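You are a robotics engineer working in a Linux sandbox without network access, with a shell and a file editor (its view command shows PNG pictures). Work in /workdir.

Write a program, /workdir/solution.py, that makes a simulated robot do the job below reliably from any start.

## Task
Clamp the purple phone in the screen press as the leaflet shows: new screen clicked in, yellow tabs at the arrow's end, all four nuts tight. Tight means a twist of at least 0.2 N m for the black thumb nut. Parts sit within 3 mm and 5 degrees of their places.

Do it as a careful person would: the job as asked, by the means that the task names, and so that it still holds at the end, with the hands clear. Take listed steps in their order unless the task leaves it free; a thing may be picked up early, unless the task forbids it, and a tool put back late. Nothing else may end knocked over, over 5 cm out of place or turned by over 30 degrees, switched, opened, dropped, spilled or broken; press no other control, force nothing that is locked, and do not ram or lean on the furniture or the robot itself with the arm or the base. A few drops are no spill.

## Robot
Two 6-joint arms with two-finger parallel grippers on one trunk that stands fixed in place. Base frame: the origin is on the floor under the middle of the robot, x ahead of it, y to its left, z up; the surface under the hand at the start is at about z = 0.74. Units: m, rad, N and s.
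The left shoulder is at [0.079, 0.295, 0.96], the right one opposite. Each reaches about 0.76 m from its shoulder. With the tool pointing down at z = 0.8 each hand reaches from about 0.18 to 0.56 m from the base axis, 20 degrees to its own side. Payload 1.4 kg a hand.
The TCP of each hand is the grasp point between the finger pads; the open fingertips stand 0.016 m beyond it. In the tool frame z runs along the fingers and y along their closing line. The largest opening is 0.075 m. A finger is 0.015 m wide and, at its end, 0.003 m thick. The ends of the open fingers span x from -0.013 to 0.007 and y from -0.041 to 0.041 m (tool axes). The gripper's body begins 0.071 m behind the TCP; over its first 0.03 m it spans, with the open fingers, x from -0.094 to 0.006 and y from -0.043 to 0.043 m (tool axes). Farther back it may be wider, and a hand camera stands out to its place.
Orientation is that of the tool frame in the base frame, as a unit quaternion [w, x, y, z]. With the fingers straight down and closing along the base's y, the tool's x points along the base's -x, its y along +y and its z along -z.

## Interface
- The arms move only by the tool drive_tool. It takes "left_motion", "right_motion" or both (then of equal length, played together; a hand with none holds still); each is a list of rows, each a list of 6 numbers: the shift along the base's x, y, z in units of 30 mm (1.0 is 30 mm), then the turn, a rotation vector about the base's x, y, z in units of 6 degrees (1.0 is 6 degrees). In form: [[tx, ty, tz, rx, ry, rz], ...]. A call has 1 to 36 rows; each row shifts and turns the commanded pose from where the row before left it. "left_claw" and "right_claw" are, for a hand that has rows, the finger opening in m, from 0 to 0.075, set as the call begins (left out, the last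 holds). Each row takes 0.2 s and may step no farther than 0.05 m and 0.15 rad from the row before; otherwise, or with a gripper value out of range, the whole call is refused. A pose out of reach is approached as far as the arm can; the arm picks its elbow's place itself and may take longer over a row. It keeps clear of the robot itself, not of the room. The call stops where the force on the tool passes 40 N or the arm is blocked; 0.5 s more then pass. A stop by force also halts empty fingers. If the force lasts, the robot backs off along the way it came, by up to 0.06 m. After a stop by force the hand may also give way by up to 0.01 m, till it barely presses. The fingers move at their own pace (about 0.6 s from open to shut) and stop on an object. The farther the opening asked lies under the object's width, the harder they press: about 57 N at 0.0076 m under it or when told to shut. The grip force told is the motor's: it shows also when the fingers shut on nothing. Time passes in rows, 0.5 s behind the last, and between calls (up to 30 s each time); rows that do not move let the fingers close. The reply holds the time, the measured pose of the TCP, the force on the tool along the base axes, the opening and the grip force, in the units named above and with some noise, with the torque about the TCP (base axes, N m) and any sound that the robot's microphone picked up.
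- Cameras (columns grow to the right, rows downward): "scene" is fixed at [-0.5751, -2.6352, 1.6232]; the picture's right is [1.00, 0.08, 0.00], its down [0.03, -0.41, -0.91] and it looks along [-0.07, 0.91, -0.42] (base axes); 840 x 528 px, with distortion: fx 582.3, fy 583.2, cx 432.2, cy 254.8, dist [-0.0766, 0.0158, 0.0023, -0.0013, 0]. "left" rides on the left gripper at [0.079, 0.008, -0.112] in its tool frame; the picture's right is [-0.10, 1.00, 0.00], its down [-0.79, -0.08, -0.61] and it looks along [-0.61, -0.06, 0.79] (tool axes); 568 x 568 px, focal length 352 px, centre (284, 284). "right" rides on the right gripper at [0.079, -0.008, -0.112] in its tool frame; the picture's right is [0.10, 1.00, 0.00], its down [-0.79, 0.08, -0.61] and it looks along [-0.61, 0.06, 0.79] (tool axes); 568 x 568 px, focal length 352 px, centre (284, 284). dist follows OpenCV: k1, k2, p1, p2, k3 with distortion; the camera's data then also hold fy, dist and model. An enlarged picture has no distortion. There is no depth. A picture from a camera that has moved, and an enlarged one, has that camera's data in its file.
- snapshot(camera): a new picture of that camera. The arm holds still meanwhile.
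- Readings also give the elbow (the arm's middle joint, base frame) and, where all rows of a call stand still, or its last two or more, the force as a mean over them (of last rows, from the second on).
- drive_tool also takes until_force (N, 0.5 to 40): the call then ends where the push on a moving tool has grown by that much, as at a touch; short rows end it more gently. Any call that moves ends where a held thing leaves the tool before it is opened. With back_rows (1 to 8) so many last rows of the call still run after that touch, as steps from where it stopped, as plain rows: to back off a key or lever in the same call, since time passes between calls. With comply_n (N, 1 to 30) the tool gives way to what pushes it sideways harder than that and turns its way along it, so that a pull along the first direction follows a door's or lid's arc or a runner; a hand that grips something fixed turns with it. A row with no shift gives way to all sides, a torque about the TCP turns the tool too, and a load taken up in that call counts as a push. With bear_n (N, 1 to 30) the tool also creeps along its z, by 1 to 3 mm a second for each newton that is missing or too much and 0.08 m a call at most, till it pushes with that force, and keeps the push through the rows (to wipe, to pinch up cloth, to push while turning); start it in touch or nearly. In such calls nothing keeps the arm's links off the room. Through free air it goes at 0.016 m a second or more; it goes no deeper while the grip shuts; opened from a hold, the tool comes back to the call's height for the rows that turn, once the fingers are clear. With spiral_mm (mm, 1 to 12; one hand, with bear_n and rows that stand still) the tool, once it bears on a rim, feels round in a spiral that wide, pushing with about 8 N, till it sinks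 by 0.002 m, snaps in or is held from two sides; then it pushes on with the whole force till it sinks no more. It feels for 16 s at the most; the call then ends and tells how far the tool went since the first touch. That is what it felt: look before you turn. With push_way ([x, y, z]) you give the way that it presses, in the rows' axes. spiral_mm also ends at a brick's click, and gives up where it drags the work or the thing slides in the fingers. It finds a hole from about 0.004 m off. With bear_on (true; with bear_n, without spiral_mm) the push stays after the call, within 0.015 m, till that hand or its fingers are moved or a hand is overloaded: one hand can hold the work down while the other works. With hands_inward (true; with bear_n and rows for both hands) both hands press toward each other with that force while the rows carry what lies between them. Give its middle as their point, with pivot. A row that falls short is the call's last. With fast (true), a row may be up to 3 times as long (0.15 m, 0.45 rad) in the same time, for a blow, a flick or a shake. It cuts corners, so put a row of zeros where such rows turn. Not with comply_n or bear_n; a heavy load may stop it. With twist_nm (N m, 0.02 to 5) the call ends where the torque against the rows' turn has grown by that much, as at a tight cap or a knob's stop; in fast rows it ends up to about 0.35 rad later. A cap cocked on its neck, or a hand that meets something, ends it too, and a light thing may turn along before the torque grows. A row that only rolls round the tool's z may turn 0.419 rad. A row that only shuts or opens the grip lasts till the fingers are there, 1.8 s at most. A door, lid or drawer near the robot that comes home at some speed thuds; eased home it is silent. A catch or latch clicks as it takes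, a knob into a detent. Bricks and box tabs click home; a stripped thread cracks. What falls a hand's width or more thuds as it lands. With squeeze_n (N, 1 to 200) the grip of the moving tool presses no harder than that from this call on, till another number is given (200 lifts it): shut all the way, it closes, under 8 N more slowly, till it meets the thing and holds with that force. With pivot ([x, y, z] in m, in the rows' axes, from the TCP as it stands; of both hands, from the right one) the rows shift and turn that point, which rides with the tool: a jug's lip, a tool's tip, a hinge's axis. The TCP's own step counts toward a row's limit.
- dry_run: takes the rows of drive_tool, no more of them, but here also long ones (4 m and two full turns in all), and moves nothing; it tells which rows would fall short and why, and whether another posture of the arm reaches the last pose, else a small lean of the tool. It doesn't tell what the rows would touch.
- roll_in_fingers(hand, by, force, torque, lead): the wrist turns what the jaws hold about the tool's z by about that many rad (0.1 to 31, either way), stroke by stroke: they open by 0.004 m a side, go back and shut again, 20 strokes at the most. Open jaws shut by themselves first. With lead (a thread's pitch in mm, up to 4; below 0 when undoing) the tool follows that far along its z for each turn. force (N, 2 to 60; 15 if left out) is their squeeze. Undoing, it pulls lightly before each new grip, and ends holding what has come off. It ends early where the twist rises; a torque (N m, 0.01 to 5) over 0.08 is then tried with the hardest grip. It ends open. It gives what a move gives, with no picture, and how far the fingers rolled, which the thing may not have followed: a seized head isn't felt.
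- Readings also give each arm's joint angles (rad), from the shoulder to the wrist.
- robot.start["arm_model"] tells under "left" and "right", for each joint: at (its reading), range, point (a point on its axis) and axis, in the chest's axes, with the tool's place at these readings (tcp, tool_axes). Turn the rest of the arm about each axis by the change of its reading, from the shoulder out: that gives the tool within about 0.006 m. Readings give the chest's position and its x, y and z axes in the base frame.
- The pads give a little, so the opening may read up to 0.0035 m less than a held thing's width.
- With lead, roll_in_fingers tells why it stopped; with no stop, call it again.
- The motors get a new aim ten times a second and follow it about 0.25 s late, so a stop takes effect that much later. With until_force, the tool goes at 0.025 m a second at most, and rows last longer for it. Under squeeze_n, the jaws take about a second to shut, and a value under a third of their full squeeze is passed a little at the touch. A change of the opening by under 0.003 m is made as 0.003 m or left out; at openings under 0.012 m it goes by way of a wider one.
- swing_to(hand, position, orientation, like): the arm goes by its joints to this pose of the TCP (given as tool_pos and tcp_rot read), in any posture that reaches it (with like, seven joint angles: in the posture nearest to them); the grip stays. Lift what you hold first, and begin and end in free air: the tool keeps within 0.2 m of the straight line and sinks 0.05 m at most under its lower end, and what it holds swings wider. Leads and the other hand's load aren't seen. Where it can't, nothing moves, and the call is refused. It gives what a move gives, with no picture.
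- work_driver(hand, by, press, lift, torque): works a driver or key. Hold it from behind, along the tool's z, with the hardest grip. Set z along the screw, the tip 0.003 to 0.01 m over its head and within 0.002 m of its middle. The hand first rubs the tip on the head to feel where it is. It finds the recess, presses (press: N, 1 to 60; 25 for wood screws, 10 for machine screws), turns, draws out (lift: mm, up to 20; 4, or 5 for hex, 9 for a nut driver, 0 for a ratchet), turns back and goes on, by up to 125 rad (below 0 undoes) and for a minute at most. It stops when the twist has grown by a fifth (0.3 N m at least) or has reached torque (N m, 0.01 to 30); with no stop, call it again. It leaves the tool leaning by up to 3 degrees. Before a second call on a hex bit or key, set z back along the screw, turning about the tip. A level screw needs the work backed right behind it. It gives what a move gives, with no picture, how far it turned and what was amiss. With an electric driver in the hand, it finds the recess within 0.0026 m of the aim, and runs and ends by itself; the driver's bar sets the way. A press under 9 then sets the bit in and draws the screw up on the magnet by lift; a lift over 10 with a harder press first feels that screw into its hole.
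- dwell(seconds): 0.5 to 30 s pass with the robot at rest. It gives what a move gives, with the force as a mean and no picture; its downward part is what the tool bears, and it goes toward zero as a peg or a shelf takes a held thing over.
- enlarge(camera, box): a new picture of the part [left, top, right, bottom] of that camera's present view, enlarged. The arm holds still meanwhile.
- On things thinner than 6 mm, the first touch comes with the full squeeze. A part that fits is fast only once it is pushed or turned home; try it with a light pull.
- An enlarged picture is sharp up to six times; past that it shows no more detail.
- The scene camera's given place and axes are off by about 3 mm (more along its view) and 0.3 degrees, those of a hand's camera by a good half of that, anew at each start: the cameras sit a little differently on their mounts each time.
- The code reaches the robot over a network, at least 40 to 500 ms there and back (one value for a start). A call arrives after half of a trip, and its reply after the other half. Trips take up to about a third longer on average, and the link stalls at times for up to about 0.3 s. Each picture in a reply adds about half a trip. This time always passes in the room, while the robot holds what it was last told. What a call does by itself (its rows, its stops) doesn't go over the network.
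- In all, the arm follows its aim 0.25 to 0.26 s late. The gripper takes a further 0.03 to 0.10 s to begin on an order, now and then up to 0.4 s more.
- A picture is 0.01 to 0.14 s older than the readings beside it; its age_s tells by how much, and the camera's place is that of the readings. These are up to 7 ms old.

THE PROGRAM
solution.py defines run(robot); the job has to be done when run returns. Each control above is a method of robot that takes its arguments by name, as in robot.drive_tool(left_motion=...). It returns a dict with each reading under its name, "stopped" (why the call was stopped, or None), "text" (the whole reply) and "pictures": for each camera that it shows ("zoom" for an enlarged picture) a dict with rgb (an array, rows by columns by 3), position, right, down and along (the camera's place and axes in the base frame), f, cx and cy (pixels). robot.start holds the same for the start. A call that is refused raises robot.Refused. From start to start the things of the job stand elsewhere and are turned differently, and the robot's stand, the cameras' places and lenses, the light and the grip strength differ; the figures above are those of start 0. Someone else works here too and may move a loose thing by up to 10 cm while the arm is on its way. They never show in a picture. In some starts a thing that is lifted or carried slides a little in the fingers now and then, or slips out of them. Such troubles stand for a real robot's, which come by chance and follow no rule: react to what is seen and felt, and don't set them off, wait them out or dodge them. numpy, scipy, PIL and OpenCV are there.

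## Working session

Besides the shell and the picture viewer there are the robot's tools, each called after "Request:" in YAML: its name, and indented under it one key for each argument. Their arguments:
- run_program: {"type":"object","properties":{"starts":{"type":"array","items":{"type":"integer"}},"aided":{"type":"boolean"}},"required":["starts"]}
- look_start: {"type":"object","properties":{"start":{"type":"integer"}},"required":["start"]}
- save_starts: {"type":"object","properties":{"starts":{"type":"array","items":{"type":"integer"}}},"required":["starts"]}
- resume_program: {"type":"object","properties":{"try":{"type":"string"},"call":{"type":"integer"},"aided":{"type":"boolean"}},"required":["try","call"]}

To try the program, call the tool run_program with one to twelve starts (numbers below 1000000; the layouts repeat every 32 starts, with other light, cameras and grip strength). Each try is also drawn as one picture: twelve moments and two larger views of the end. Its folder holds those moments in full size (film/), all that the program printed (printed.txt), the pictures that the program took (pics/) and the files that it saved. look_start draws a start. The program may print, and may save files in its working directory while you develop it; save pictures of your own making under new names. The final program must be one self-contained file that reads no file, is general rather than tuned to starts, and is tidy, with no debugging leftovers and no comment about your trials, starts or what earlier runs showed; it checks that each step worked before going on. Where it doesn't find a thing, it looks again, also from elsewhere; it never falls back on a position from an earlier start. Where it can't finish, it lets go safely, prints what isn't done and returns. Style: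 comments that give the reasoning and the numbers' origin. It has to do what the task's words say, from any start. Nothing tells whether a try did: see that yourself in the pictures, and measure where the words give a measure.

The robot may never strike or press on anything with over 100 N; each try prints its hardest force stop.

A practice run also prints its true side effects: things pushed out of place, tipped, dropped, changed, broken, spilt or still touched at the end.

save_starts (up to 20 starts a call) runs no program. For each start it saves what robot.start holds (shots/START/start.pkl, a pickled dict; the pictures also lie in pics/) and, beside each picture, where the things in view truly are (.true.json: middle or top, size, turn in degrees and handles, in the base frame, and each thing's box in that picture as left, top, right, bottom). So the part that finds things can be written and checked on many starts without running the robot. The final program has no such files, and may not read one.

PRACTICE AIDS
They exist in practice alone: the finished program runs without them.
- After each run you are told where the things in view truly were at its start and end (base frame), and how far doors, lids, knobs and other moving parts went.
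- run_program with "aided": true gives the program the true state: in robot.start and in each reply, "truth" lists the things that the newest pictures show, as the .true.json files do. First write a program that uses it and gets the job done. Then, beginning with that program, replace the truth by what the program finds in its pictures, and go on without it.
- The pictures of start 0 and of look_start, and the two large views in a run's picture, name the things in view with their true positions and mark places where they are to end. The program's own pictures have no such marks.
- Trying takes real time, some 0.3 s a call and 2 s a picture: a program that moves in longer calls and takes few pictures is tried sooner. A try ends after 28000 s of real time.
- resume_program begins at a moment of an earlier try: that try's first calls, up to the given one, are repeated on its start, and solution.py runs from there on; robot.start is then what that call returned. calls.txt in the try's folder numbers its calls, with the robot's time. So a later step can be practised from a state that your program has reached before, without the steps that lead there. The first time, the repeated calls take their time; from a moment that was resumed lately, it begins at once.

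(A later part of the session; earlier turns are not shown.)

```bash
cd /workdir/dev && cat src/70_hands.py
```

```text
# ---------------------------------------------------------------- looking, taking and putting down

PARKED = {hand: shift(0.27, 0.43 * side, 0.98) @ pointing(0.4 * side, 0.1) for hand, side in SIDE.items()}
# Points that the survey looks at: depth behind the table's near edge, y, and a turn of the hand in degrees.
# The right hand begins where it sees the base, which ties its errors to those of the left one.
SURVEY = {"left": [(0.15, 0.47, -10), (0.27, 0.44, 0), (0.24, 0.26, 0), (0.22, 0.10, 15), (0.11, 0.15, 0), (0.13, 0.32, 30)],
          "right": [(0.22, 0.10, -10), (0.28, -0.05, -15), (0.26, -0.21, 0), (0.12, -0.24, 0), (0.11, -0.02, -20),
                    (0.19, -0.10, 25)]}
COUNTS = {"base": 1, "stop": 2, "phone": 1, "screen": 1, "pad": 1, "plate": 1, "bar": 2, "nut": 4}
# How far a thing may lie from where it was gripped (tool axes), and from where it was let go.
HOLD_SIGMA = np.r_[np.array([2.5, 0.7, 1.5]) * MM, np.array([0.7, 3, 0.7]) * DEG]
SLIP_SIGMA = np.r_[np.array([8, 0.5, 6]) * MM, np.array([0.5, 12, 0.5]) * DEG]
LET_GO = np.r_[np.array([2.5, 2.5, 2.0]) * MM, np.array([2, 2, 3]) * DEG]
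CREEP = np.r_[np.array([0.3, 0.3, 0.02]) * MM, np.array([0.01, 0.01, 0.15]) * DEG]


def misfit(body, pose):
    """How far the body's corners are, at most, beside and above their places at this pose."""
    if body.kind == "nut":
        points = np.array([[0, 0, 0], [0, 0, 0.006]])
    else:
        points = np.vstack([piece.points for piece in body.pieces])
    error = apply(body.pose, points) - apply(pose, points)
    return np.hypot(error[:, 0], error[:, 1]).max(), error[:, 2].max()


class Workshop:
    """Both arms and the map: finds things, and carries them from one pose to another."""

    def __init__(self, robot):
        self.robot, self.world, self.free = robot, World(), FreeSpace()
        self.arms = {hand: Arm(robot, hand, self.world) for hand in SIDE}
        self.parked = set()
        self.sightings = {}
        self.taken_at = None   # where the thing now carried lay before
        self.edge = np.mean([near_edge(arm.view_of(robot.start["pictures"][hand])) for hand, arm in self.arms.items()])

    # -- moving about

    def obstacles(self, without=None):
        """All solids on the map. The leaflet leans back from at least 25 mm behind the farthest thing before it."""
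        bodies = [body for body in self.world.bodies if body is not without]
        out = [solid for body in bodies for solid in solids(body.pieces, body.pose)]
        for base in self.world.of_kind("base"):
            before = [solid[3][0] for body in self.world.bodies for solid in solids(body.pieces, body.pose)
                      if abs(body.pose[1, 3] - base.pose[1, 3]) < 0.3]
            out += solids(SHAPES["leaflet"], shift(max(before) + 0.025, base.pose[1, 3], TABLE))
        return out

    def use(self, hand):
        """Hand the table to one arm; the other waits aside."""
        for other, arm in self.arms.items():
            if other != hand and other not in self.parked:
                self.travel(arm, PARKED[other])
                self.parked.add(other)
        self.parked.discard(hand)
        return self.arms.get(hand)

    def lifted_clear(self, arm, pose, obstacles, opening):
        """How far a pose has to be raised for the hand and its load to pass 18 mm clear of everything."""
        for height in np.arange(0, 0.2, 0.008):
            moving = solids(hand_shape(opening), raised(pose, height))
            if arm.held:
                moving += solids(arm.held.pieces, raised(pose, height) @ arm.in_hand)
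            if min(solid[2][2] for solid in moving) > TABLE + 0.035 and gap(moving, obstacles, 0.018) >= 0.018:
                break
        return height

    def travel(self, arm, pose, opening=None):
        """Up, across by the joints (which keeps them in range) and down. A load is carried low, so that
        it comes to no harm if it slips."""
        obstacles, start = self.obstacles(arm.held), arm.truly(arm.aim)
        width = round(max(arm.width, opening or 0), 3)
        first, last = arm.joints_for(start), arm.joints_for(pose)
        count = int(max(np.max(np.abs(last - first) / [0.06, 0.06, 0.08, 0.11, 0.11, 0.11]), 2)) + 1
        path = [arm.truly(forward(arm.hand, first + (last - first) * k / count)) for k in range(count + 1)]
        floor = np.array([step[2, 3] + self.lifted_clear(arm, step, obstacles, width) for step in path])
        # The arm lags and cuts corners, so each height also holds for the steps beside it.
        floor = np.max([floor, np.r_[floor[1:], floor[-1]], np.r_[floor[0], floor[:-1]]], axis=0)
        path = [arm.within_reach(raised(step, z - step[2, 3])) for step, z in zip(path, floor)]
        if path[0][2, 3] > start[2, 3] + 0.012:
            arm.require(arm.glide(path[0], 0.015))
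        aims = [arm.aim_for(step) for step in path[1:]]
        arm.require(arm.drive(aims, opening))
        if norm(between(path[-1], pose)) > 0.002:
            arm.require(arm.glide(pose, 0.012))

    def viewpoint(self, arm, point, distance=0.24, turn=0.0):
        """A pose from which the point shows in the clear part of the picture, above the fingers."""
        heading = np.arctan2(*(point - swivel_axis(arm.hand))[1::-1]) + turn
        eye = arm.mount @ shift(0, -0.3 * distance, 0.95 * distance)
        tried = [shift(*point) @ pointing(heading, pitch * DEG) @ shift(*-eye[:3, 3])
                 for pitch in (0, 5, -5, 10, -10, 15, 20, 25, 30)]
        return next((pose for pose in tried if arm.room_at(pose) > 0.06), max(tried, key=arm.room_at))

    def nearer(self, point):
        return self.use(min(SIDE, key=lambda hand: norm(point - swivel_axis(hand))))

    # -- the survey

    def calibrate_mount(self, arm):
        """The fingertips are where the tool frame says, so their picture tells where the camera sits."""
        steps = []
        for opening, radius in ((0.03, 0.035), (OPEN, 0.055)):
            arm.grip(opening, rows=4)
            view = arm.look(apply(arm.tool, [0, 0, 0.005]), radius)
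            fingers = Body("fingers", view.tool, view.fingers)
            fit(view, [fingers], spread(np.full(3, 2 * MM), np.full(3, 0.1 * DEG), FIXED), reaches=(16, 10, 5, 3))
            if fingers.merit > 0:
                steps.append(between(np.eye(4), inv(fingers.pose) @ view.tool))
        if steps:
            arm.mount = moved(np.eye(4), np.mean(steps, axis=0)) @ arm.mount
        return len(steps) == 2

    def survey_pictures(self, jitter=0.0):
        """Pictures of the whole table, each with the arm's reply at the time."""
        shots = []
        for hand, postures in SURVEY.items():
            arm = self.use(hand)
            for depth, y, turn in postures:
                point = np.array([self.edge + depth + jitter / 20, y, TABLE])
                self.travel(arm, self.viewpoint(arm, point, 0.35, turn * DEG + jitter), OPEN)
                view = arm.look()
                shots.append((arm, arm.reply, view))
                if not arm.calibrated and light_behind_fingers(view):
                    arm.calibrated = self.calibrate_mount(arm)
            if not arm.calibrated:
                arm.calibrated = self.calibrate_mount(arm)
        return shots

    def replay(self, shots):
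        """Go through stored pictures as if the arms stood there again."""
        for arm, reply, view in shots:
            present, arm.reply = arm.reply, reply
            self.world.forget(arm, 0.0)
            view.tool, view.mount = arm.tool, arm.mount
            yield arm, view
            arm.reply = present
            self.world.forget(arm, 0.0)

    def map_things(self, shots, kinds, astray=False):
        """Enter things of these kinds. Where there are too many, those seen most often are kept."""
        for stage in (SINGLE + ("bar", "stop"), ("plate", "nut")):
            for arm, view in self.replay(shots):
                self.free.add(view)
                seen = []
                for group in (SINGLE, ("bar", "stop", "plate")):
                    wanted = [kind for kind in group if kind in stage and kind in kinds]
                    seen += register(self.world, arm, view, wanted, astray) if wanted else []
                if "nut" in stage and "nut" in kinds:
                    seen += register_nuts(self.world, view)
                for body in seen:
                    self.sightings[body] = self.sightings.get(body, 0) + body.support
        for kind in kinds:
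            ranked = sorted(self.world.of_kind(kind), key=lambda body: (not body.on, -self.sightings.get(body, 0)))
            for rank, body in enumerate(ranked):
                if rank >= COUNTS[kind] or body not in self.sightings:
                    self.world.bodies.remove(body)

    def missing(self):
        return [kind for kind, count in COUNTS.items() if len(self.world.of_kind(kind)) < count]

    def survey(self):
        shots = self.survey_pictures()
        # A first pass takes out the degrees by which the arms are off; the map is made in a second.
        for arm, view in self.replay(shots):
            register(self.world, arm, view, SINGLE)
        self.world.bodies.clear()
        for arm in self.arms.values():
            self.world.enter(arm, ERROR_SIGMA)
        self.map_things(shots, COUNTS)
        self.search()

    def search(self):
        """Look for missing things again, each time from other places."""
        for jitter in (0.35, -0.35, 0.7):
            if self.missing():
                self.map_things(self.survey_pictures(jitter), self.missing(), astray=True)
        if self.missing():
            raise Trouble("cannot find: " + ", ".join(self.missing()))

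    def pictures_round(self, point):
        arm, shots = self.nearer(point), []
        for turn, aside in ((0.5, (0.04, 0.03, 0)), (0, (0, 0, 0)), (-0.5, (-0.02, -0.03, 0))):
            self.travel(arm, self.viewpoint(arm, np.r_[point[:2], TABLE] + aside, 0.32, turn), OPEN)
            view = arm.look()
            shots.append((arm, arm.reply, view))
        return shots

    def find_again(self, body):
        """A thing was moved or has slipped out: look round its last place, and then all over the table."""
        shots = self.pictures_round(body.pose[:3, 3])
        if self.world.riders(body):
            return self.follow_base(body, shots)
        self.world.bodies.remove(body)
        self.map_things(shots, [body.kind], astray=True)
        self.search()

    def follow_base(self, base, shots):
        """The base is found again, with all that is on it, by its stops: its red bed may be covered."""
        group = [base] + self.world.riders(base)
        poses = [body.pose for body in group]
        stops = [body for body in group if body.kind == "stop"]
        for arm, view in self.replay(shots):
            tried = detect(view, "stop", self.world.tool_covariance(arm), work_area(view), astray=True)
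            for seen, stop in product(tried, stops):
                old = poses[group.index(stop)]
                move = levelled(seen.pose, PLATE_TOP) @ inv(levelled(old, PLATE_TOP))
                if abs(yaw_of(move)) < 60 * DEG:
                    for body, pose in zip(group, poses):
                        body.pose = move @ pose
                    self.world.blur(base, LYING / 5)
                    if base in self.world.observe(arm, view, [base] + stops, (16, 10, 5, 2.5)):
                        return
        raise Trouble("cannot find the press")

    # -- single pictures

    def check_hold(self, arm, view):
        """Measure how the held thing lies in the fingers. Edges of things close by mislead the fit, so
        once there is a measure, it stands until another fits clearly better."""
        body, axes = arm.held, np.kron(np.eye(2), view.tool[:3, :3])
        tried = []
        for sigma, reaches, bonus in ((FIXED, (2.5,), 0.1 if arm.hold_seen else -0.05),
                                      (HOLD_SIGMA, (8, 4, 2.5), 0), (SLIP_SIGMA, (30, 16, 8, 4, 2.5), -0.05)):
            covariance = spread(sigma, FIXED)
            covariance[:6, :6] = axes @ covariance[:6, :6] @ axes.T
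            body.pose = view.tool @ arm.in_hand
            fit(view, [body], covariance, self.world.bodies, np.array(reaches) * max(1, view.f / 600))
            tried.append((body.merit + bonus, body.support, body.pose))
            if tried[-1][0] > 0.42:
                break
        _, body.support, body.pose = max(tried, key=lambda item: item[0])
        if body.support > 0.55:
            arm.in_hand, arm.hold_seen = inv(view.tool) @ body.pose, True
        body.pose = view.tool @ arm.in_hand
        return body.support > 0.45

    def glance(self, arm):
        """Take a picture and fit what lies round the hand; gives the bodies that were found."""
        view = arm.look()
        if arm.held:
            self.check_hold(arm, view)
        bodies = [body for body in self.world.bodies if body is not arm.held and (body.on or body.kind != "nut")
                  and norm((body.pose - view.tool)[:2, 3]) < (0.03 if body.kind == "nut" else 0.25)]
        for body in bodies:
            if body.kind != "nut":
                self.world.blur(body, CREEP / 2 if body.on else CREEP)
        return self.world.observe(arm, view, bodies)

    def sight_nut(self, arm, nut):
        """See in an enlarged picture how a nut lies."""
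        centre = apply(nut.pose, [0, 0, 0.01])
        view = arm.look(centre, 0.04)
        spots = [(norm((place - centre)[:2]), patch) for place, patch in dark_spots(view)]
        fitted = [fit_nut(view, patch, [body for body in self.world.bodies if body is not nut])
                  for distance, patch in spots if distance < 0.025]
        best = max(fitted, key=lambda body: body.merit, default=None)
        if best is None or best.merit < 0:
            return False
        # The nut is round, so its frame is kept turned as it was.
        change = between(best.pose, nut.pose)[3:] @ best.pose[:3, 2]
        nut.pose, nut.support = best.pose @ rot_z(change), best.support
        return True

    def sight(self, arm, body, doubt):
        """Find a body where the map has it, give or take doubt (m)."""
        self.world.blur(body, np.r_[doubt, doubt, 0, 0, 0, doubt * 15])
        found = self.glance(arm)
        return self.sight_nut(arm, body) if body.kind == "nut" else body in found

    # -- taking and putting down

    def take(self, arm, body, grasp):
        """Pick a body up. False, with nothing touched, if it doesn't lie as the plan had it."""
        planned, opening = body.pose, grasp.before
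        top = max(solid[3][2] for solid in solids(body.pieces, body.pose))
        above = top + 0.006 - apply(planned @ grasp.approach, [0, 0, FINGERTIP * MM])[2]
        self.travel(arm, arm.within_reach(raised(planned @ grasp.approach, above + 0.035)), opening)
        for doubt, height in ((0.004, above), (0.001, 0.0)):
            if not self.sight(arm, body, doubt):
                raise Lost(body)
            change = between(planned, body.pose)
            if norm(change[:3]) > 0.012 or norm(change[3:]) > 12 * DEG:
                return False
            arm.settle(raised(body.pose @ grasp.approach, height))
        arm.grip(0.0, GRIPS[body.kind][0], rows=1)
        if abs(arm.width - grasp.width + 0.001) > 0.004:
            self.let_go(arm, opening)
            raise Lost(body)
        # The jaws have centred the thing and turned it square to themselves.
        lying = inv(arm.tool) @ body.pose
        arm.held, arm.hold_seen, arm.hold_width = body, False, arm.width
        arm.in_hand = shift(*(lying - inv(grasp.approach))[:3, 3] * [1, 0, 1]) @ inv(grasp.pose)
        self.taken_at = arm.tool @ arm.in_hand
        arm.glide(raised(arm.truly(arm.aim), 0.02), 0.005)
        self.glance(arm)
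        return True

    def let_go(self, arm, opening, lift=0.03):
        body, arm.held = arm.held, None
        arm.grip(opening, rows=3)
        arm.aim = arm.reading
        arm.glide(arm.within_reach(raised(arm.tool, lift)), 0.006)
        if body:
            self.world.enter(body, LET_GO)

    def align(self, arm, goal, within):
        """Bring the held thing to goal(), going by pictures of it and of what lies under it."""
        for _ in range(5):
            pose = goal() @ inv(arm.in_hand)
            if arm.room_at(pose) < -0.01 or not arm.settle(pose):
                return False
            self.glance(arm)
            if misfit(arm.held, goal())[0] < within:
                return True
        return misfit(arm.held, goal())[0] < 2 * within

    def hover(self, arm, pose):
        self.travel(arm, arm.within_reach(raised(pose @ inv(arm.in_hand), 0.015)))
        self.glance(arm)

    def put(self, arm, target, entries, within):
        """Lower the held thing to target(), lining it up at each of these heights over it."""
        for _ in range(3):
            self.hover(arm, raised(target(), entries[0]))
            if all(self.align(arm, lambda: raised(target(), entry), within) for entry in entries):
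                arm.drive(arm.shaken(arm.line(raised(target(), 0.0005) @ inv(arm.in_hand), 0.003)))
                self.glance(arm)
                if misfit(arm.held, target())[1] < 0.004:
                    return True
        return False
```

```bash
cd /workdir/dev && cat src/80_job.py; cat dbg.py d10.py d11.py build.sh resume.sh ed.py sum.sh puts.sh seg.sh
```

```text
# ---------------------------------------------------------------- the job

SCREEN_SEAT = 5.5   # over the phone's underside once it has clicked in; it lies 1 mm higher before
PAD_SEAT = BED_TOP + SCREEN_SEAT + 3
PLATE_SEAT, BAR_SEAT, NUT_SEAT = PAD_SEAT + 8, PAD_SEAT + 18, PAD_SEAT + 28
THREAD_START = 64.0   # a nut slides down its stud this far, and then sinks by the M6 pitch with each turn
PITCH = 1 * MM


def both_ways(x, z, yaw=0.0):
    return [flat(x * MM, 0, z * MM, yaw + turn) for turn in (0, np.pi)]


# For each kind: its seats in the base's frame, each with the poses that fill it; then the heights over a
# seat at which it is lined up (just above pins, stops or studs), and how closely (half of its play there).
SEATS = {"stop": ([[flat(-s * (PIN_X + STOP_HOLE_X) * MM, 0, PLATE_TOP * MM, (s < 0) * np.pi)] for s in (1, -1)],
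                  [0.015], 0.7 * MM),
         "phone": ([[shift(z=BED_TOP * MM)]], [0.023], 1.2 * MM),
         "screen": ([[shift(z=(BED_TOP + SCREEN_SEAT) * MM)]], [0.015, 0.003], 0.7 * MM),
         "pad": ([both_ways(0, PAD_SEAT)], [0.014], 1.2 * MM),
         "plate": ([both_ways(0, PLATE_SEAT)], [0.007], 0.8 * MM),
         "bar": ([both_ways(s * STUD_X, BAR_SEAT, np.pi / 2) for s in (1, -1)], [0.024], 0.7 * MM),
         "nut": ([[flat(i * STUD_X * MM, j * STUD_Y * MM, THREAD_START * MM, turn * DEG) for turn in range(0, 360, 15)]
                  for i, j in QUADRANTS], [0.009], 0.6 * MM)}
SEATED = np.r_[np.array([1.2, 1.2, 0.3]) * MM, np.array([0.2, 0.2, 1.0]) * DEG]
ON_STUD = np.r_[np.array([0.25, 0.25, 1.0]) * MM, np.array([1.0, 1.0, 0.01]) * DEG]
SCREEN_DROP = 0.004   # the fingertips would meet the phone's lips if the screen were let go any lower
SNUG, TIGHT = 0.06, 0.4   # N m; twice the twist asked for, since it eases off once the nut stands still


class Job(Workshop):
    """The leaflet's steps."""

    def __init__(self, robot):
        super().__init__(robot)
        self.failed = []   # tool poses at which a carry went wrong

    @property
    def base(self):
        return self.world.of_kind("base")[0]

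    def loose(self, kind):
        bodies = [body for body in self.world.of_kind(kind) if not body.on]
        return sorted(bodies, key=lambda body: norm((body.pose - self.base.pose)[:2, 3]))

    def planner(self, body):
        return Planner(self.arms.values(), body.kind, self.obstacles(body), self.failed)

    def spots(self, body, attitude=np.eye(4)):
        return self.free.spots(body.kind, [other for other in self.world.bodies if other is not body], attitude)

    def back_off(self):
        """Free the working hand, unless it carries something, and lift it."""
        for hand, arm in self.arms.items():
            if hand not in self.parked and not arm.held:
                self.let_go(arm, min(OPEN, max(arm.width, arm.hold_width) + 0.01))

    def persist(self, step, tries, what):
        """Repeat a step till it reports success; what gets lost on the way is looked for."""
        cause = ""
        for _ in range(tries):
            try:
                if step():
                    return
            except Trouble as trouble:
                cause = f" ({trouble})"
                self.back_off()
                if isinstance(trouble, Lost):
                    self.find_again(trouble.body)
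        raise Trouble(what + cause)

    # -- carrying parts

    def carry(self, way, body, target, entries, within):
        """Take a thing and leave it at target(). If it can't be brought there, it goes back where it was."""
        arm = self.use(way.arm.hand)
        if not self.take(arm, body, way.grasp):
            return False
        origin, arrived = self.taken_at, False
        try:
            arrived = self.put(arm, target, entries, within)
        except Lost:
            raise
        except Trouble:
            arm.glide(arm.within_reach(raised(arm.tool, 0.02)), 0.006)
        if not arrived:
            self.failed.append(target() @ way.grasp.pose)
            self.put(arm, lambda: origin, [0.008], 0.003)
        self.let_go(arm, way.grasp.after, 0.04)
        return arrived

    def set_down(self, way, body):
        """Carry a thing to a place on the mat."""
        if self.carry(way, body, lambda: way.target, [0.008], 0.003):
            body.pose = levelled(body.pose, 0) if tilt_of(way.target) < 30 * DEG else way.target
            self.world.enter(body, SEATED * [3, 3, 1, 1, 1, 3])

    def sits(self, arm, body, seat):
        """Whether the thing just let go shows on its seat; if so, it rides on the base from now on."""
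        left, body.pose = body.pose, self.base.pose @ seat
        body.pieces = INLAID_SCREEN if body.kind == "screen" else body.pieces
        for other in self.world.riders(self.base):
            self.world.blur(other, CREEP * 2)
        self.world.enter(body, ON_STUD if body.kind == "nut" else SEATED, self.base)
        if body in self.glance(arm) and misfit(body, self.base.pose @ seat)[0] < 0.003:
            return True
        body.pose, body.pieces = left, SHAPES[body.kind]
        self.world.enter(body, LET_GO)
        return False

    def stand_up(self, nut):
        """One carry that leaves a nut on its collar, or else on its rim and facing so that the next one can.
        Let go with up to 20 degrees of lean it rights itself: it would tip over only past 35."""
        nut.pose = nut.pose @ rot_z(np.arctan2(-nut.pose[2, 1], -nut.pose[2, 0]))
        upright = sorted(((cost + lean / 8, pose) for lean in (0, 10, 20)
                          for cost, pose in self.spots(nut, rot_y(lean * DEG))[:400]), key=lambda spot: spot[0])
        planner = self.planner(nut)
        way = planner.direct(nut.pose, upright, 0.015)
        if not way.arm:
            way = planner.relayed(nut.pose, self.spots(nut, rot_y(np.pi / 2)), upright[:300], 0.015)
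        if not way.arm:
            raise Trouble("a nut cannot be stood up")
        self.set_down(way, nut)

    def touch(self, arm, body, on_body, opening):
        """Bring the fingertips to 2 mm over a pose given in the body's frame."""
        self.travel(arm, arm.within_reach(raised(body.pose @ on_body, 0.04)), max(opening, 0.03))
        if not self.sight(arm, body, 0.001):
            raise Lost(body.on or body)
        arm.grip(opening, 10, rows=1)
        arm.settle(raised(body.pose @ on_body, 0.002))

    def lift_off(self, arm):
        arm.aim = arm.reading
        arm.glide(arm.within_reach(raised(arm.tool, 0.04)), 0.006)

    def swivel(self, body):
        """A far part that lies square to the arm can't be gripped, since the hand can't lean sideways over
        it. Both fingertips, pressed on its top, turn it on its rails (44 mm long) and draw it a little nearer."""
        planner, top = self.planner(body), body.pieces[0].points[:, 2].max()
        best = Way()
        for turn in np.array([-25, -18, 18, 25]) * DEG:
            target = body.pose @ shift(y=-0.007 * np.sign(body.pose[0, 1])) @ rot_z(turn)
            if gap(solids(body.pieces, target), self.obstacles(body)[:-1], 0.003) < 0.002:
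                continue
            taking = min(planner.taking(arm, grasp, target) for arm in self.arms.values()
                         for grasp in side_grasps(body.kind) if grasp.approach is grasp.pose or grasp.cost < 6)
            for arm, yaw, pitch in product(self.arms.values(), (-np.pi / 2, np.pi / 2), np.arange(0, 51, 5) * DEG):
                tips = shift(z=top + TIP_HALF_WIDTH * MM * np.sin(pitch)) @ pointing(yaw, pitch) @ shift(z=-FINGERTIP * MM)
                cost = taking + pitch + sum(planner.strain(arm, pose @ tips, 0.07, 0.02) for pose in (body.pose, target))
                if cost < best.cost:
                    best = Way(cost, arm, Grasp(tips, 0.07, 0), target=inv(body.pose) @ target)
        if not best.arm:
            raise Trouble(f"the {body.kind} is out of reach")
        arm = self.use(best.arm.hand)
        self.touch(arm, body, best.grasp.pose, 0.07)
        start, step = body.pose, between(body.pose, body.pose @ best.target)
        aims = [arm.aim_for(raised(moved(start, step * k / 15) @ best.grasp.pose, 0.002)) for k in range(16)]
        arm.drive(aims[:1] * 6 + aims, bear_n=4, push_way=[0, 0, -1])
        self.lift_off(arm)
        body.pose = start @ best.target
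        if not self.sight(arm, body, 0.004):
            raise Lost(body)

    def bring(self, body, poses):
        """One carry towards a seat: onto it (true if it then sits), or to the mat for another grip or arm."""
        if body.kind == "nut" and tilt_of(body.pose) > 10 * DEG:
            self.stand_up(body)
            return False
        entries, within = SEATS[body.kind][1:]
        under, drop = self.base, np.eye(4)
        if body.kind == "screen":
            under, drop = self.world.of_kind("phone")[0], shift(z=SCREEN_DROP - BED_TOP * MM)
        planner, targets = self.planner(body), [(0.0, under.pose @ drop @ pose) for pose in poses]
        way = planner.direct(body.pose, targets, entries[0])
        relay = planner.relayed(body.pose, self.spots(body), targets, entries[0], way.cost - 2) if way.cost > 4 else Way()
        if relay.arm:
            self.set_down(relay, body)
        elif way.arm:
            return (self.carry(way, body, lambda: under.pose @ drop @ poses[way.index], entries, within)
                    and self.sits(way.arm, body, poses[way.index]))
        elif body.kind in ("phone", "screen", "pad", "plate") and planner.endings(body.pose, targets, entries[0]):
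            self.swivel(body)
        else:
            raise Trouble(f"the {body.kind} or its place is out of reach")
        return False

    def install(self, kind):
        """Fill the seats of a kind, the far ones first: later a part in front would be in the hand's way."""
        for poses in sorted(SEATS[kind][0], key=lambda poses: -(self.base.pose @ poses[0])[0, 3]):
            self.persist(lambda: self.bring(self.loose(kind)[0], poses), 10, f"the {kind} would not go onto its place")

    def press_on(self, body):
        """Press on the middle of a part in the press, harder each time, till the screen snaps in."""
        planner, top = self.planner(body), body.pieces[0].points[:, 2].max() + 0.003
        options = [(abs(pitch) / 15 + planner.strain(arm, body.pose @ tips, 0.0, 0.02), arm, tips)
                   for arm, yaw, pitch in product(self.arms.values(), range(0, 360, 15), range(-20, 51, 10))
                   for tips in [shift(z=top) @ pointing(yaw * DEG, pitch * DEG) @ shift(z=-FINGERTIP * MM)]]
        cost, arm, tips = min(options, key=lambda item: item[0] - 0.5 * min(item[1].room_at(body.pose @ item[2]), 0.6))
        if not np.isfinite(cost):
            raise Trouble(f"the {body.kind} is out of reach")
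        self.touch(self.use(arm.hand), body, tips, 0.0)
        for push in (20, 25, 30):
            if not self.robot.clicked:
                arm.drive([arm.aim] * 12, bear_n=push, push_way=[0, 0, -1])
        self.lift_off(arm)
        return self.robot.clicked

    def click_in(self):
        self.persist(lambda: self.press_on(self.world.of_kind("screen")[0]), 3, "the screen would not click in")

    # -- turning the nuts

    def height(self, nut):
        """How far a nut is over the bar."""
        return (inv(self.base.pose) @ nut.pose)[2, 3] - NUT_SEAT * MM

    def upright(self, nut):
        """The nut's place, with the base's axes."""
        return shift(*(nut.pose - self.base.pose)[:3, 3]) @ self.base.pose

    def stroke_for(self, nut):
        stroke = best_stroke(self.arms.values(), self.upright(nut), self.obstacles(nut))
        if stroke is None:
            raise Trouble("a nut is out of reach for turning")
        return stroke

    def hand_at(self, stroke, nut, yaw):
        return self.upright(nut) @ rot_z(yaw) @ stroke.grasp.pose

    def reach_for(self, stroke, nut):
        """Bring the open jaws round a nut on its stud."""
        arm = self.use(stroke.arm.hand)
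        self.travel(arm, arm.within_reach(raised(self.hand_at(stroke, nut, stroke.first), 0.035)), stroke.grasp.before)
        self.world.blur(self.base, CREEP * 5)
        if nut not in self.glance(arm):
            raise Lost(self.base)
        arm.settle(self.hand_at(stroke, nut, stroke.first))

    def arc(self, stroke, nut, first, last, pace, push=0.0):
        yaws = np.linspace(first, last, int(abs(last - first) / pace) + 2)[1:]
        return [stroke.arm.aim_for(raised(self.hand_at(stroke, nut, yaw), -push)) for yaw in yaws]

    def turn_nut(self, stroke, nut, angle, squeeze, twist, pace):
        """One stroke clockwise, leaving the jaws shut. Gives the angle turned and whether the twist ended it."""
        arm = stroke.arm
        self.world.blur(nut, [0, 0, 0.2 * MM, 0, 0, 0])
        self.glance(arm)
        if norm(between(arm.tool, self.hand_at(stroke, nut, stroke.first))[:3]) > 1.5 * MM:
            arm.settle(self.hand_at(stroke, nut, stroke.first))
        arm.grip(0.0, squeeze, rows=1)
        if abs(arm.width - stroke.grasp.width) > 0.003:
            raise Trouble("the fingers missed a nut")
        start, last = arm.reading, max(stroke.first - angle, stroke.last)
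        arm.drive(self.arc(stroke, nut, stroke.first, last, pace, 1.5 * MM), twist_nm=twist)
        turned = (-yaw_of(arm.reading @ inv(start)) + 0.5) % (2 * np.pi) - 0.5
        nut.pose = raised(nut.pose, -PITCH * turned / (2 * np.pi))
        return turned, "torque grew" in (arm.reply["stopped"] or "")

    def swing_back(self, stroke, nut, turned):
        arm = stroke.arm
        arm.grip(stroke.grasp.before, rows=1)
        arm.drive(self.arc(stroke, nut, stroke.first - turned, stroke.first, 0.135))
        arm.settle(self.hand_at(stroke, nut, stroke.first), 1.2 * MM)

    def run_down(self, nut, stroke):
        """Turn a nut down to just over the bar. One nut drawn up alone would tip the stack."""
        self.reach_for(stroke, nut)
        total = 0.0
        while total < 10 * 2 * np.pi:
            angle = max(0.3, 2 * np.pi * (self.height(nut) - 0.3 * MM) / PITCH)
            turned, _ = self.turn_nut(stroke, nut, angle, 20, 0.25, 0.135)
            total += max(turned, 0.5)
            if self.height(nut) < 0.5 * MM:
                break
            self.swing_back(stroke, nut, turned)
        self.let_go(stroke.arm, stroke.grasp.before)
        return self.height(nut) < 0.5 * MM

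    def draw_up(self, strokes, twist, angle):
        """Turn all nuts till each takes this twist, the highest first and by no more than angle at a time:
        a load on one corner levers the screen out of the phone. Gives the most that one was turned."""
        totals, waiting = dict.fromkeys(strokes, 0.0), list(strokes)
        for _ in range(40):
            nut = max(waiting, key=self.height) if twist == SNUG else waiting[0]
            self.reach_for(strokes[nut], nut)
            turned, stopped = self.turn_nut(strokes[nut], nut, angle, 57, twist, 0.06)
            self.let_go(strokes[nut].arm, strokes[nut].grasp.before)
            totals[nut] += turned
            waiting = [other for other in waiting if other is not nut] + [nut] * (not stopped)
            if not waiting:
                return max(totals.values())
        raise Trouble("a nut keeps turning")

    def tighten(self):
        # In the order of QUADRANTS, which runs crosswise.
        nuts = [min(self.world.of_kind("nut"), key=lambda nut: norm((nut.pose - self.base.pose @ poses[0])[:2, 3]))
                for poses in SEATS["nut"][0]]
        strokes = {nut: self.stroke_for(nut) for nut in nuts}
        for nut in nuts:
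            self.persist(lambda: self.run_down(nut, strokes[nut]), 3, "a nut would not run down")
        for twist, angle in ((SNUG, 100), (0.15, 50), (0.27, 60), (TIGHT, 70)):
            self.persist(lambda: self.draw_up(strokes, twist, angle * DEG) >= 0, 3, "the nuts would not draw up")
        # Each nut eases its neighbours, so they are gone over till none gives more than the hand's spring.
        self.persist(lambda: self.draw_up(strokes, TIGHT, 70 * DEG) < 35 * DEG, 4, "the nuts keep giving")
        if not self.robot.clicked:
            raise Trouble("the screen has popped out")

    def withdraw(self):
        """Leave both hands empty and clear of the table."""
        for arm in self.arms.values():
            if arm.held:
                self.put(arm, lambda: self.taken_at, [0.008], 0.003)
                self.let_go(arm, OPEN)
        self.back_off()
        self.use(None)


def run(robot):
    job = Job(Ears(robot))
    steps = [("finding the parts", job.survey)]
    steps += [(f"placing the {kind}", partial(job.install, kind)) for kind in ("stop", "phone", "screen")]
    steps += [("clicking the screen in", job.click_in)]
    steps += [(f"placing the {kind}", partial(job.install, kind)) for kind in ("pad", "plate", "bar", "nut")]
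    steps += [("tightening the nuts", job.tighten)]
    try:
        while steps:
            steps[0][1]()
            steps.pop(0)
    except Trouble as trouble:
        print(f"Gave up: {trouble}. Not done: {', '.join(name for name, _ in steps)}.")
    try:
        job.withdraw()
    except Trouble as trouble:
        print(f"The hands may not be clear: {trouble}.")


# ---- development hooks
import pickle, time, traceback
np.set_printoptions(precision=1, suppress=True, linewidth=200)
LOG = []
VERBOSE = []
def say(*a):
    VERBOSE.append(' '.join(str(x) for x in a))
def six(d): return np.r_[d[:3] / MM, d[3:] / DEG]
_look = Arm.look
def look(self, at=None, radius=None):
    v = _look(self, at, radius)
    import sys
    f = sys._getframe(1)
    LOG.append(dict(tag=f.f_code.co_name + '<' + f.f_back.f_code.co_name, hand=self.hand, t=self.reply['time_s'], call=NCALL[0],
                    reply={k: x for k, x in self.reply.items() if k not in ('pictures', 'arm_model', 'truth')},
                    png=cv2.imencode('.jpg', np.rint(v.rgb / np.float32(self.gain)).astype(np.uint8), [1, 97, cv2.IMWRITE_JPEG_SAMPLING_FACTOR, 0x111111])[1], gain=self.gain.copy(), f=v.f, c=v.centre + .5, tool=v.tool.copy(), mount=self.mount.copy(),
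                    width=self.width, held=self.held and self.world.bodies.index(self.held), bodies=[(b.kind, b.pose.copy()) for b in self.world.bodies]))
    say(f'  [pic {len(LOG) - 1} call {NCALL[0]} t {self.reply["time_s"]:.0f} {LOG[-1]["tag"]}]')
    return v
Arm.look = look
NCALL = [0]
class Spy:
    def __init__(s, r): s.r = r; s.start = r.start; s.Refused = r.Refused
    def __getattr__(s, n):
        def f(**k):
            NCALL[0] += 1
            out = getattr(s.r, n)(**k)
            if out.get('stopped') or 'short by' in out['text'] or out.get('sound') or 'heard' in out['text']:
                say('  call', NCALL[0], n, 'stopped', (out.get('stopped') or '')[:90], [l for l in out['text'].split('\n') if 'short' in l or 'sound' in l or 'heard' in l])
            return out
        return f
_drive = Arm.drive
def finish():
    pickle.dump(LOG, open('log.pkl', 'wb'))
    open('v.txt', 'w').write('\n'.join(VERBOSE) + '\n')
_glance = Workshop.glance
def glance(self, arm, *a, **k):
    t = arm.tool; h = arm.in_hand
    found = _glance(self, arm, *a, **k)
    LOG[-1].update(tool=arm.tool, bodies=[(b.kind, b.pose.copy()) for b in self.world.bodies])
    say('   tool', six(between(t, arm.tool)), ' '.join(f'{b.kind}:{b.support:.2f}' for b in found),
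        *(('held', f'{arm.held.support:.2f}', six(between(h, arm.in_hand))) if arm.held else ()))
    return found
Workshop.glance = glance
def trace(cls, name, after=None):
    orig = getattr(cls, name)
    def f(self, *a, **k):
        r = orig(self, *a, **k)
        if after: after(self, r, *a, **k)
        return r
    setattr(cls, name, f)
def force(a): return np.array(a.reply[a.hand + '_force'])
trace(Arm, 'settle', lambda s, r, pose, *a, **k: say('  settle', s.hand, six(between(pose, s.tool)), 'F', force(s)))
trace(Arm, 'grip', lambda s, r, o, *a, **k: say('  grip', s.hand, o, '->', s.width, s.reply[s.hand + '_finger_force'], 'F', force(s)))
trace(Workshop, 'sight_nut', lambda s, r, arm, n: say('  nut', r, n.pose[:3, 3] / MM, round(tilt_of(n.pose) / DEG), round(n.support, 2)))
_misfit = misfit
def misfit(body, pose):
    r = _misfit(body, pose); say('   misfit', body.kind, np.array(r) / MM, six(between(pose, body.pose))); return r
def describe(g):
    R = g.pose[:3, :3]
    return f'yaw {np.arctan2(-R[0,1],R[1,1])/DEG:.0f} pitch {np.arctan2(-R[2,0],-R[2,2])/DEG:.0f} lean {np.arcsin(R[2,1])/DEG:.0f} tip {apply(g.pose,[0,0,.016])/MM}'
def save(w, name):
    rb = w.robot; w.robot = None
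    for a in w.arms.values(): a.robot = None; a.reply = {k: v for k, v in a.reply.items() if k != 'pictures'}
    st = dict(arms={h: {k: v for k, v in a.__dict__.items() if k not in ('world', 'held')} for h, a in w.arms.items()},
              held={h: a.held and w.world.bodies.index(a.held) for h, a in w.arms.items()},
              bodies=[(b.kind, b.pose, w.world.slots[b]) for b in w.world.bodies], on=[bool(b.on) for b in w.world.bodies], slots={h: w.world.slots[a] for h, a in w.arms.items()},
              cov=w.world.covariance, bare=w.free.bare, parked=w.parked, edge=w.edge, clicked=rb.clicked, call=NCALL[0],
              pics={h: {k: (np.zeros((568, 1, 1), np.uint8) if k == 'rgb' else v) for k, v in p.items()} for h, p in rb.start['pictures'].items() if h in SIDE})
    pickle.dump(st, open(name + '.state', 'wb')); w.robot = rb
    for a in w.arms.values(): a.robot = rb
    say('== saved', name, 'at call', NCALL[0])
def restore(cls, robot, blob):
    import base64, zlib
    st = pickle.loads(zlib.decompress(base64.b64decode(blob)))
    w = cls.__new__(cls); w.robot = robot; w.world = World(); w.free = FreeSpace(); w.free.bare = st['bare']
    w.failed = []; w.taken_at = None; robot.clicked = st.get('clicked', True); w.parked = st['parked']; w.edge = st['edge']; w.sightings = {}; w.arms = {}; w.world.covariance = st['cov']; NCALL[0] = st['call']
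    robot.start = dict(robot.start); robot.start['pictures'] = st['pics']
    for k, p, s in st['bodies']:
        b = Body(k, p); w.world.bodies.append(b); w.world.slots[b] = s; w.sightings[b] = 1
    for b, on in zip(w.world.bodies, st.get('on', [])):
        if on:
            b.on = w.world.of_kind('base')[0]
            if b.kind == 'screen': b.pieces = INLAID_SCREEN
    for h, d in st['arms'].items():
        a = Arm.__new__(Arm); a.hold_width = 0.0; a.__dict__.update(d); a.robot = robot; a.world = w.world; w.world.slots[a] = st['slots'][h]
        a.held = None if st['held'][h] is None else w.world.bodies[st['held'][h]]; w.arms[h] = a
    return w

def way_text(w): return 'X' if not w.arm else f'{w.arm.hand} {w.cost:.1f} {describe(w.grasp)}{" skew" if w.grasp.approach is not w.grasp.pose else ""} to {w.target[:3,3]/MM}'
trace(Planner, 'direct', lambda s, r, *a, **k: say('plan', s.kind, way_text(r)))
trace(Workshop, 'take', lambda s, r, a, b, g: say('take', b.kind, r))
trace(Workshop, 'put', lambda s, r, *a, **k: say('put', r))
trace(Job, 'sits', lambda s, r, a, b, *k: say('sits', b.kind, r, round(b.support, 2)))

def tq(a): return np.array(a.reply[a.hand+'_ft_torque'])
trace(Job, 'turn_nut', lambda s, r, k, nut, angle, sq, tw, *a: say('turn', s.world.of_kind('nut').index(nut), f'h {s.height(nut)/MM:.2f} sup {nut.support:.2f} tw {tw} got {r[0]/DEG:.0f} {r[1]} Tz {tq(k.arm)[2]} F', force(k.arm)))
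trace(Job, 'stroke_for', lambda s, k, n: say('stroke', n.pose[:3,3]/MM, k.arm.hand, describe(k.grasp), round((k.first-k.last)/DEG)))
trace(Job, 'press_on', lambda s, r, b: say('click', r))
trace(Job, 'swivel', lambda s, r, b: say('swivel', b.kind, b.pose[:3,3]/MM, yaw_of(b.pose)/DEG))
trace(Job, 'find_again', lambda s, r, b: say('found', b.kind, [(x.pose[:3,3]/MM, round(tilt_of(x.pose)/DEG)) for x in s.loose(b.kind)]))
trace(Job, 'map_things', lambda s, r, *a, **k: say('mapped, missing', s.missing()))
def _init(self, *a):
    Exception.__init__(self, *a); say('trouble', NCALL[0], *a)
Trouble.__init__ = _init
STEPS = ['survey', 'stop', 'phone', 'screen', 'click', 'pad', 'plate', 'bar', 'nut', 'tighten']
def steps(w, first='survey', last='tighten'):
    t0 = time.time(); name = None
    try:
        for name in STEPS[STEPS.index(first):STEPS.index(last) + 1]:
            {'survey': w.survey, 'click': w.click_in, 'tighten': w.tighten}.get(name, lambda: w.install(name))()
            save(w, name)
        say('== DONE', NCALL[0], round(time.time() - t0))
    except Exception:
        say('== FAILED in', name, NCALL[0], traceback.format_exc()[-900:])
    try: w.withdraw()
    except Exception: say('== withdraw failed', traceback.format_exc()[-600:])
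    finish()
def run(robot):
    steps(Job(Ears(Spy(robot))), last='nut')
def run(robot):
    steps(Job(Ears(Spy(robot))))
#!/bin/bash
# build.sh [extra files]: concatenate the sources (and test drivers) into solution.py
cd /workdir; cat dev/src/*.py "$@" > solution.py; python3 -m py_compile solution.py
#!/bin/bash
# resume.sh statefile driver
cd /workdir
python3 - "$1" <<'PY'
import sys,zlib,base64,pickle
raw=open(sys.argv[1],'rb').read()
open('/workdir/dev/blob.py','w').write('BLOB=%r\n'%base64.b64encode(zlib.compress(raw)).decode())
print('call',pickle.loads(raw)['call'])
PY
dev/build.sh dev/dbg.py dev/blob.py $2
def sub(f,a,b,n=1):
    f='/workdir/dev/'+f;s=open(f).read(); assert s.count(a)>=1,(f,a); open(f,'w').write(s.replace(a,b,n))
def cut(f,start,end,new):
    f='/workdir/dev/'+f;s=open(f).read();a=s.index(start);b=s.index(end,a) if end else len(s);open(f,'w').write(s[:a]+new+s[b:])
#!/bin/bash
# sum.sh run-number-prefixes...: one line of events per try
cd /workdir/runs
for n in "$@"; do for d in $(printf "%03d" $n)_start*; do
python3 - $d <<'PY'
import sys,re
d=sys.argv[1]
try: L=open(d+'/v.txt').read().split('\n')
except Exception: print(d,'no log',open(d+'/printed.txt').read()[-400:]);sys.exit()
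o=[]
for l in L:
    if l.startswith('== saved'): o.append(l.split()[2][:3]+l.split()[-1])
    elif l.startswith('== '): o.append(l[3:70])
    elif l.startswith('trouble'): o.append('!['+l[8:80]+']')
    elif re.match('(put|sits|take|click).*False',l): o.append('~'+l.split(' False')[0].replace(' ',':'))
    elif 'heard' in l: o.append('<'+l.split('heard: ')[1].split("'")[0]+l.split()[1]+'>')
    elif 'force on' in l or 'blocked' in l: o.append('FORCE'+l.split()[1])
    elif l.startswith('swivel'): o.append('swivel')
    elif l.startswith('mapped') and '[]' not in l: o.append(l[8:])
print(d,' '.join(o))
PY
done; done
#!/bin/bash
# puts.sh dir first last: alignment history
awk -v a=$2 -v b=$3 '{ if (match($0,/call [0-9]+/)) c=substr($0,RSTART+5,RLENGTH-5)+0; if (c>=a && c<=b) print }' /workdir/runs/$1/v.txt | python3 -c "
import sys,re
o='';pic=''
for l in sys.stdin:
    l=re.sub(' +',' ',l.strip()).replace('[ ','[')
    if l.startswith('[pic'): pic=l.split()[1]
    elif l.startswith('misfit'): o+=' %s:'%pic+','.join(l.split('[')[2].split()[:3])
    elif l.startswith('tool') and 'held' in l:
        v=[float(x) for x in l.split('[')[2].strip('] ').split()]
        if max(map(abs,v))>1: o+=' H(%s)'%','.join('%.1f'%x for x in v)
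    elif l.startswith(('plan','put','sits','take','trouble','call','found','swivel')): o+='\n'+l[:110]
print(o)"
#!/bin/bash
# seg.sh dir firstcall lastcall : compact log between two calls
awk -v a=$2 -v b=$3 '{ if (match($0,/call [0-9]+/)) c=substr($0,RSTART+5,RLENGTH-5)+0; if (c>=a && c<=b) print }' /workdir/runs/$1/v.txt | sed -E 's/ +/ /g; s/\[ /[/g; s/ t [0-9]+ glance<glance//; s/pic //; s/0\.([0-9]{2})\b/.\1/g; s/stopped stopped//' | tr '\n' '|' | sed -E 's/\| \[/\n[/g; s/\| ?/; /g' | cut -c1-${4:-330}
echo
```

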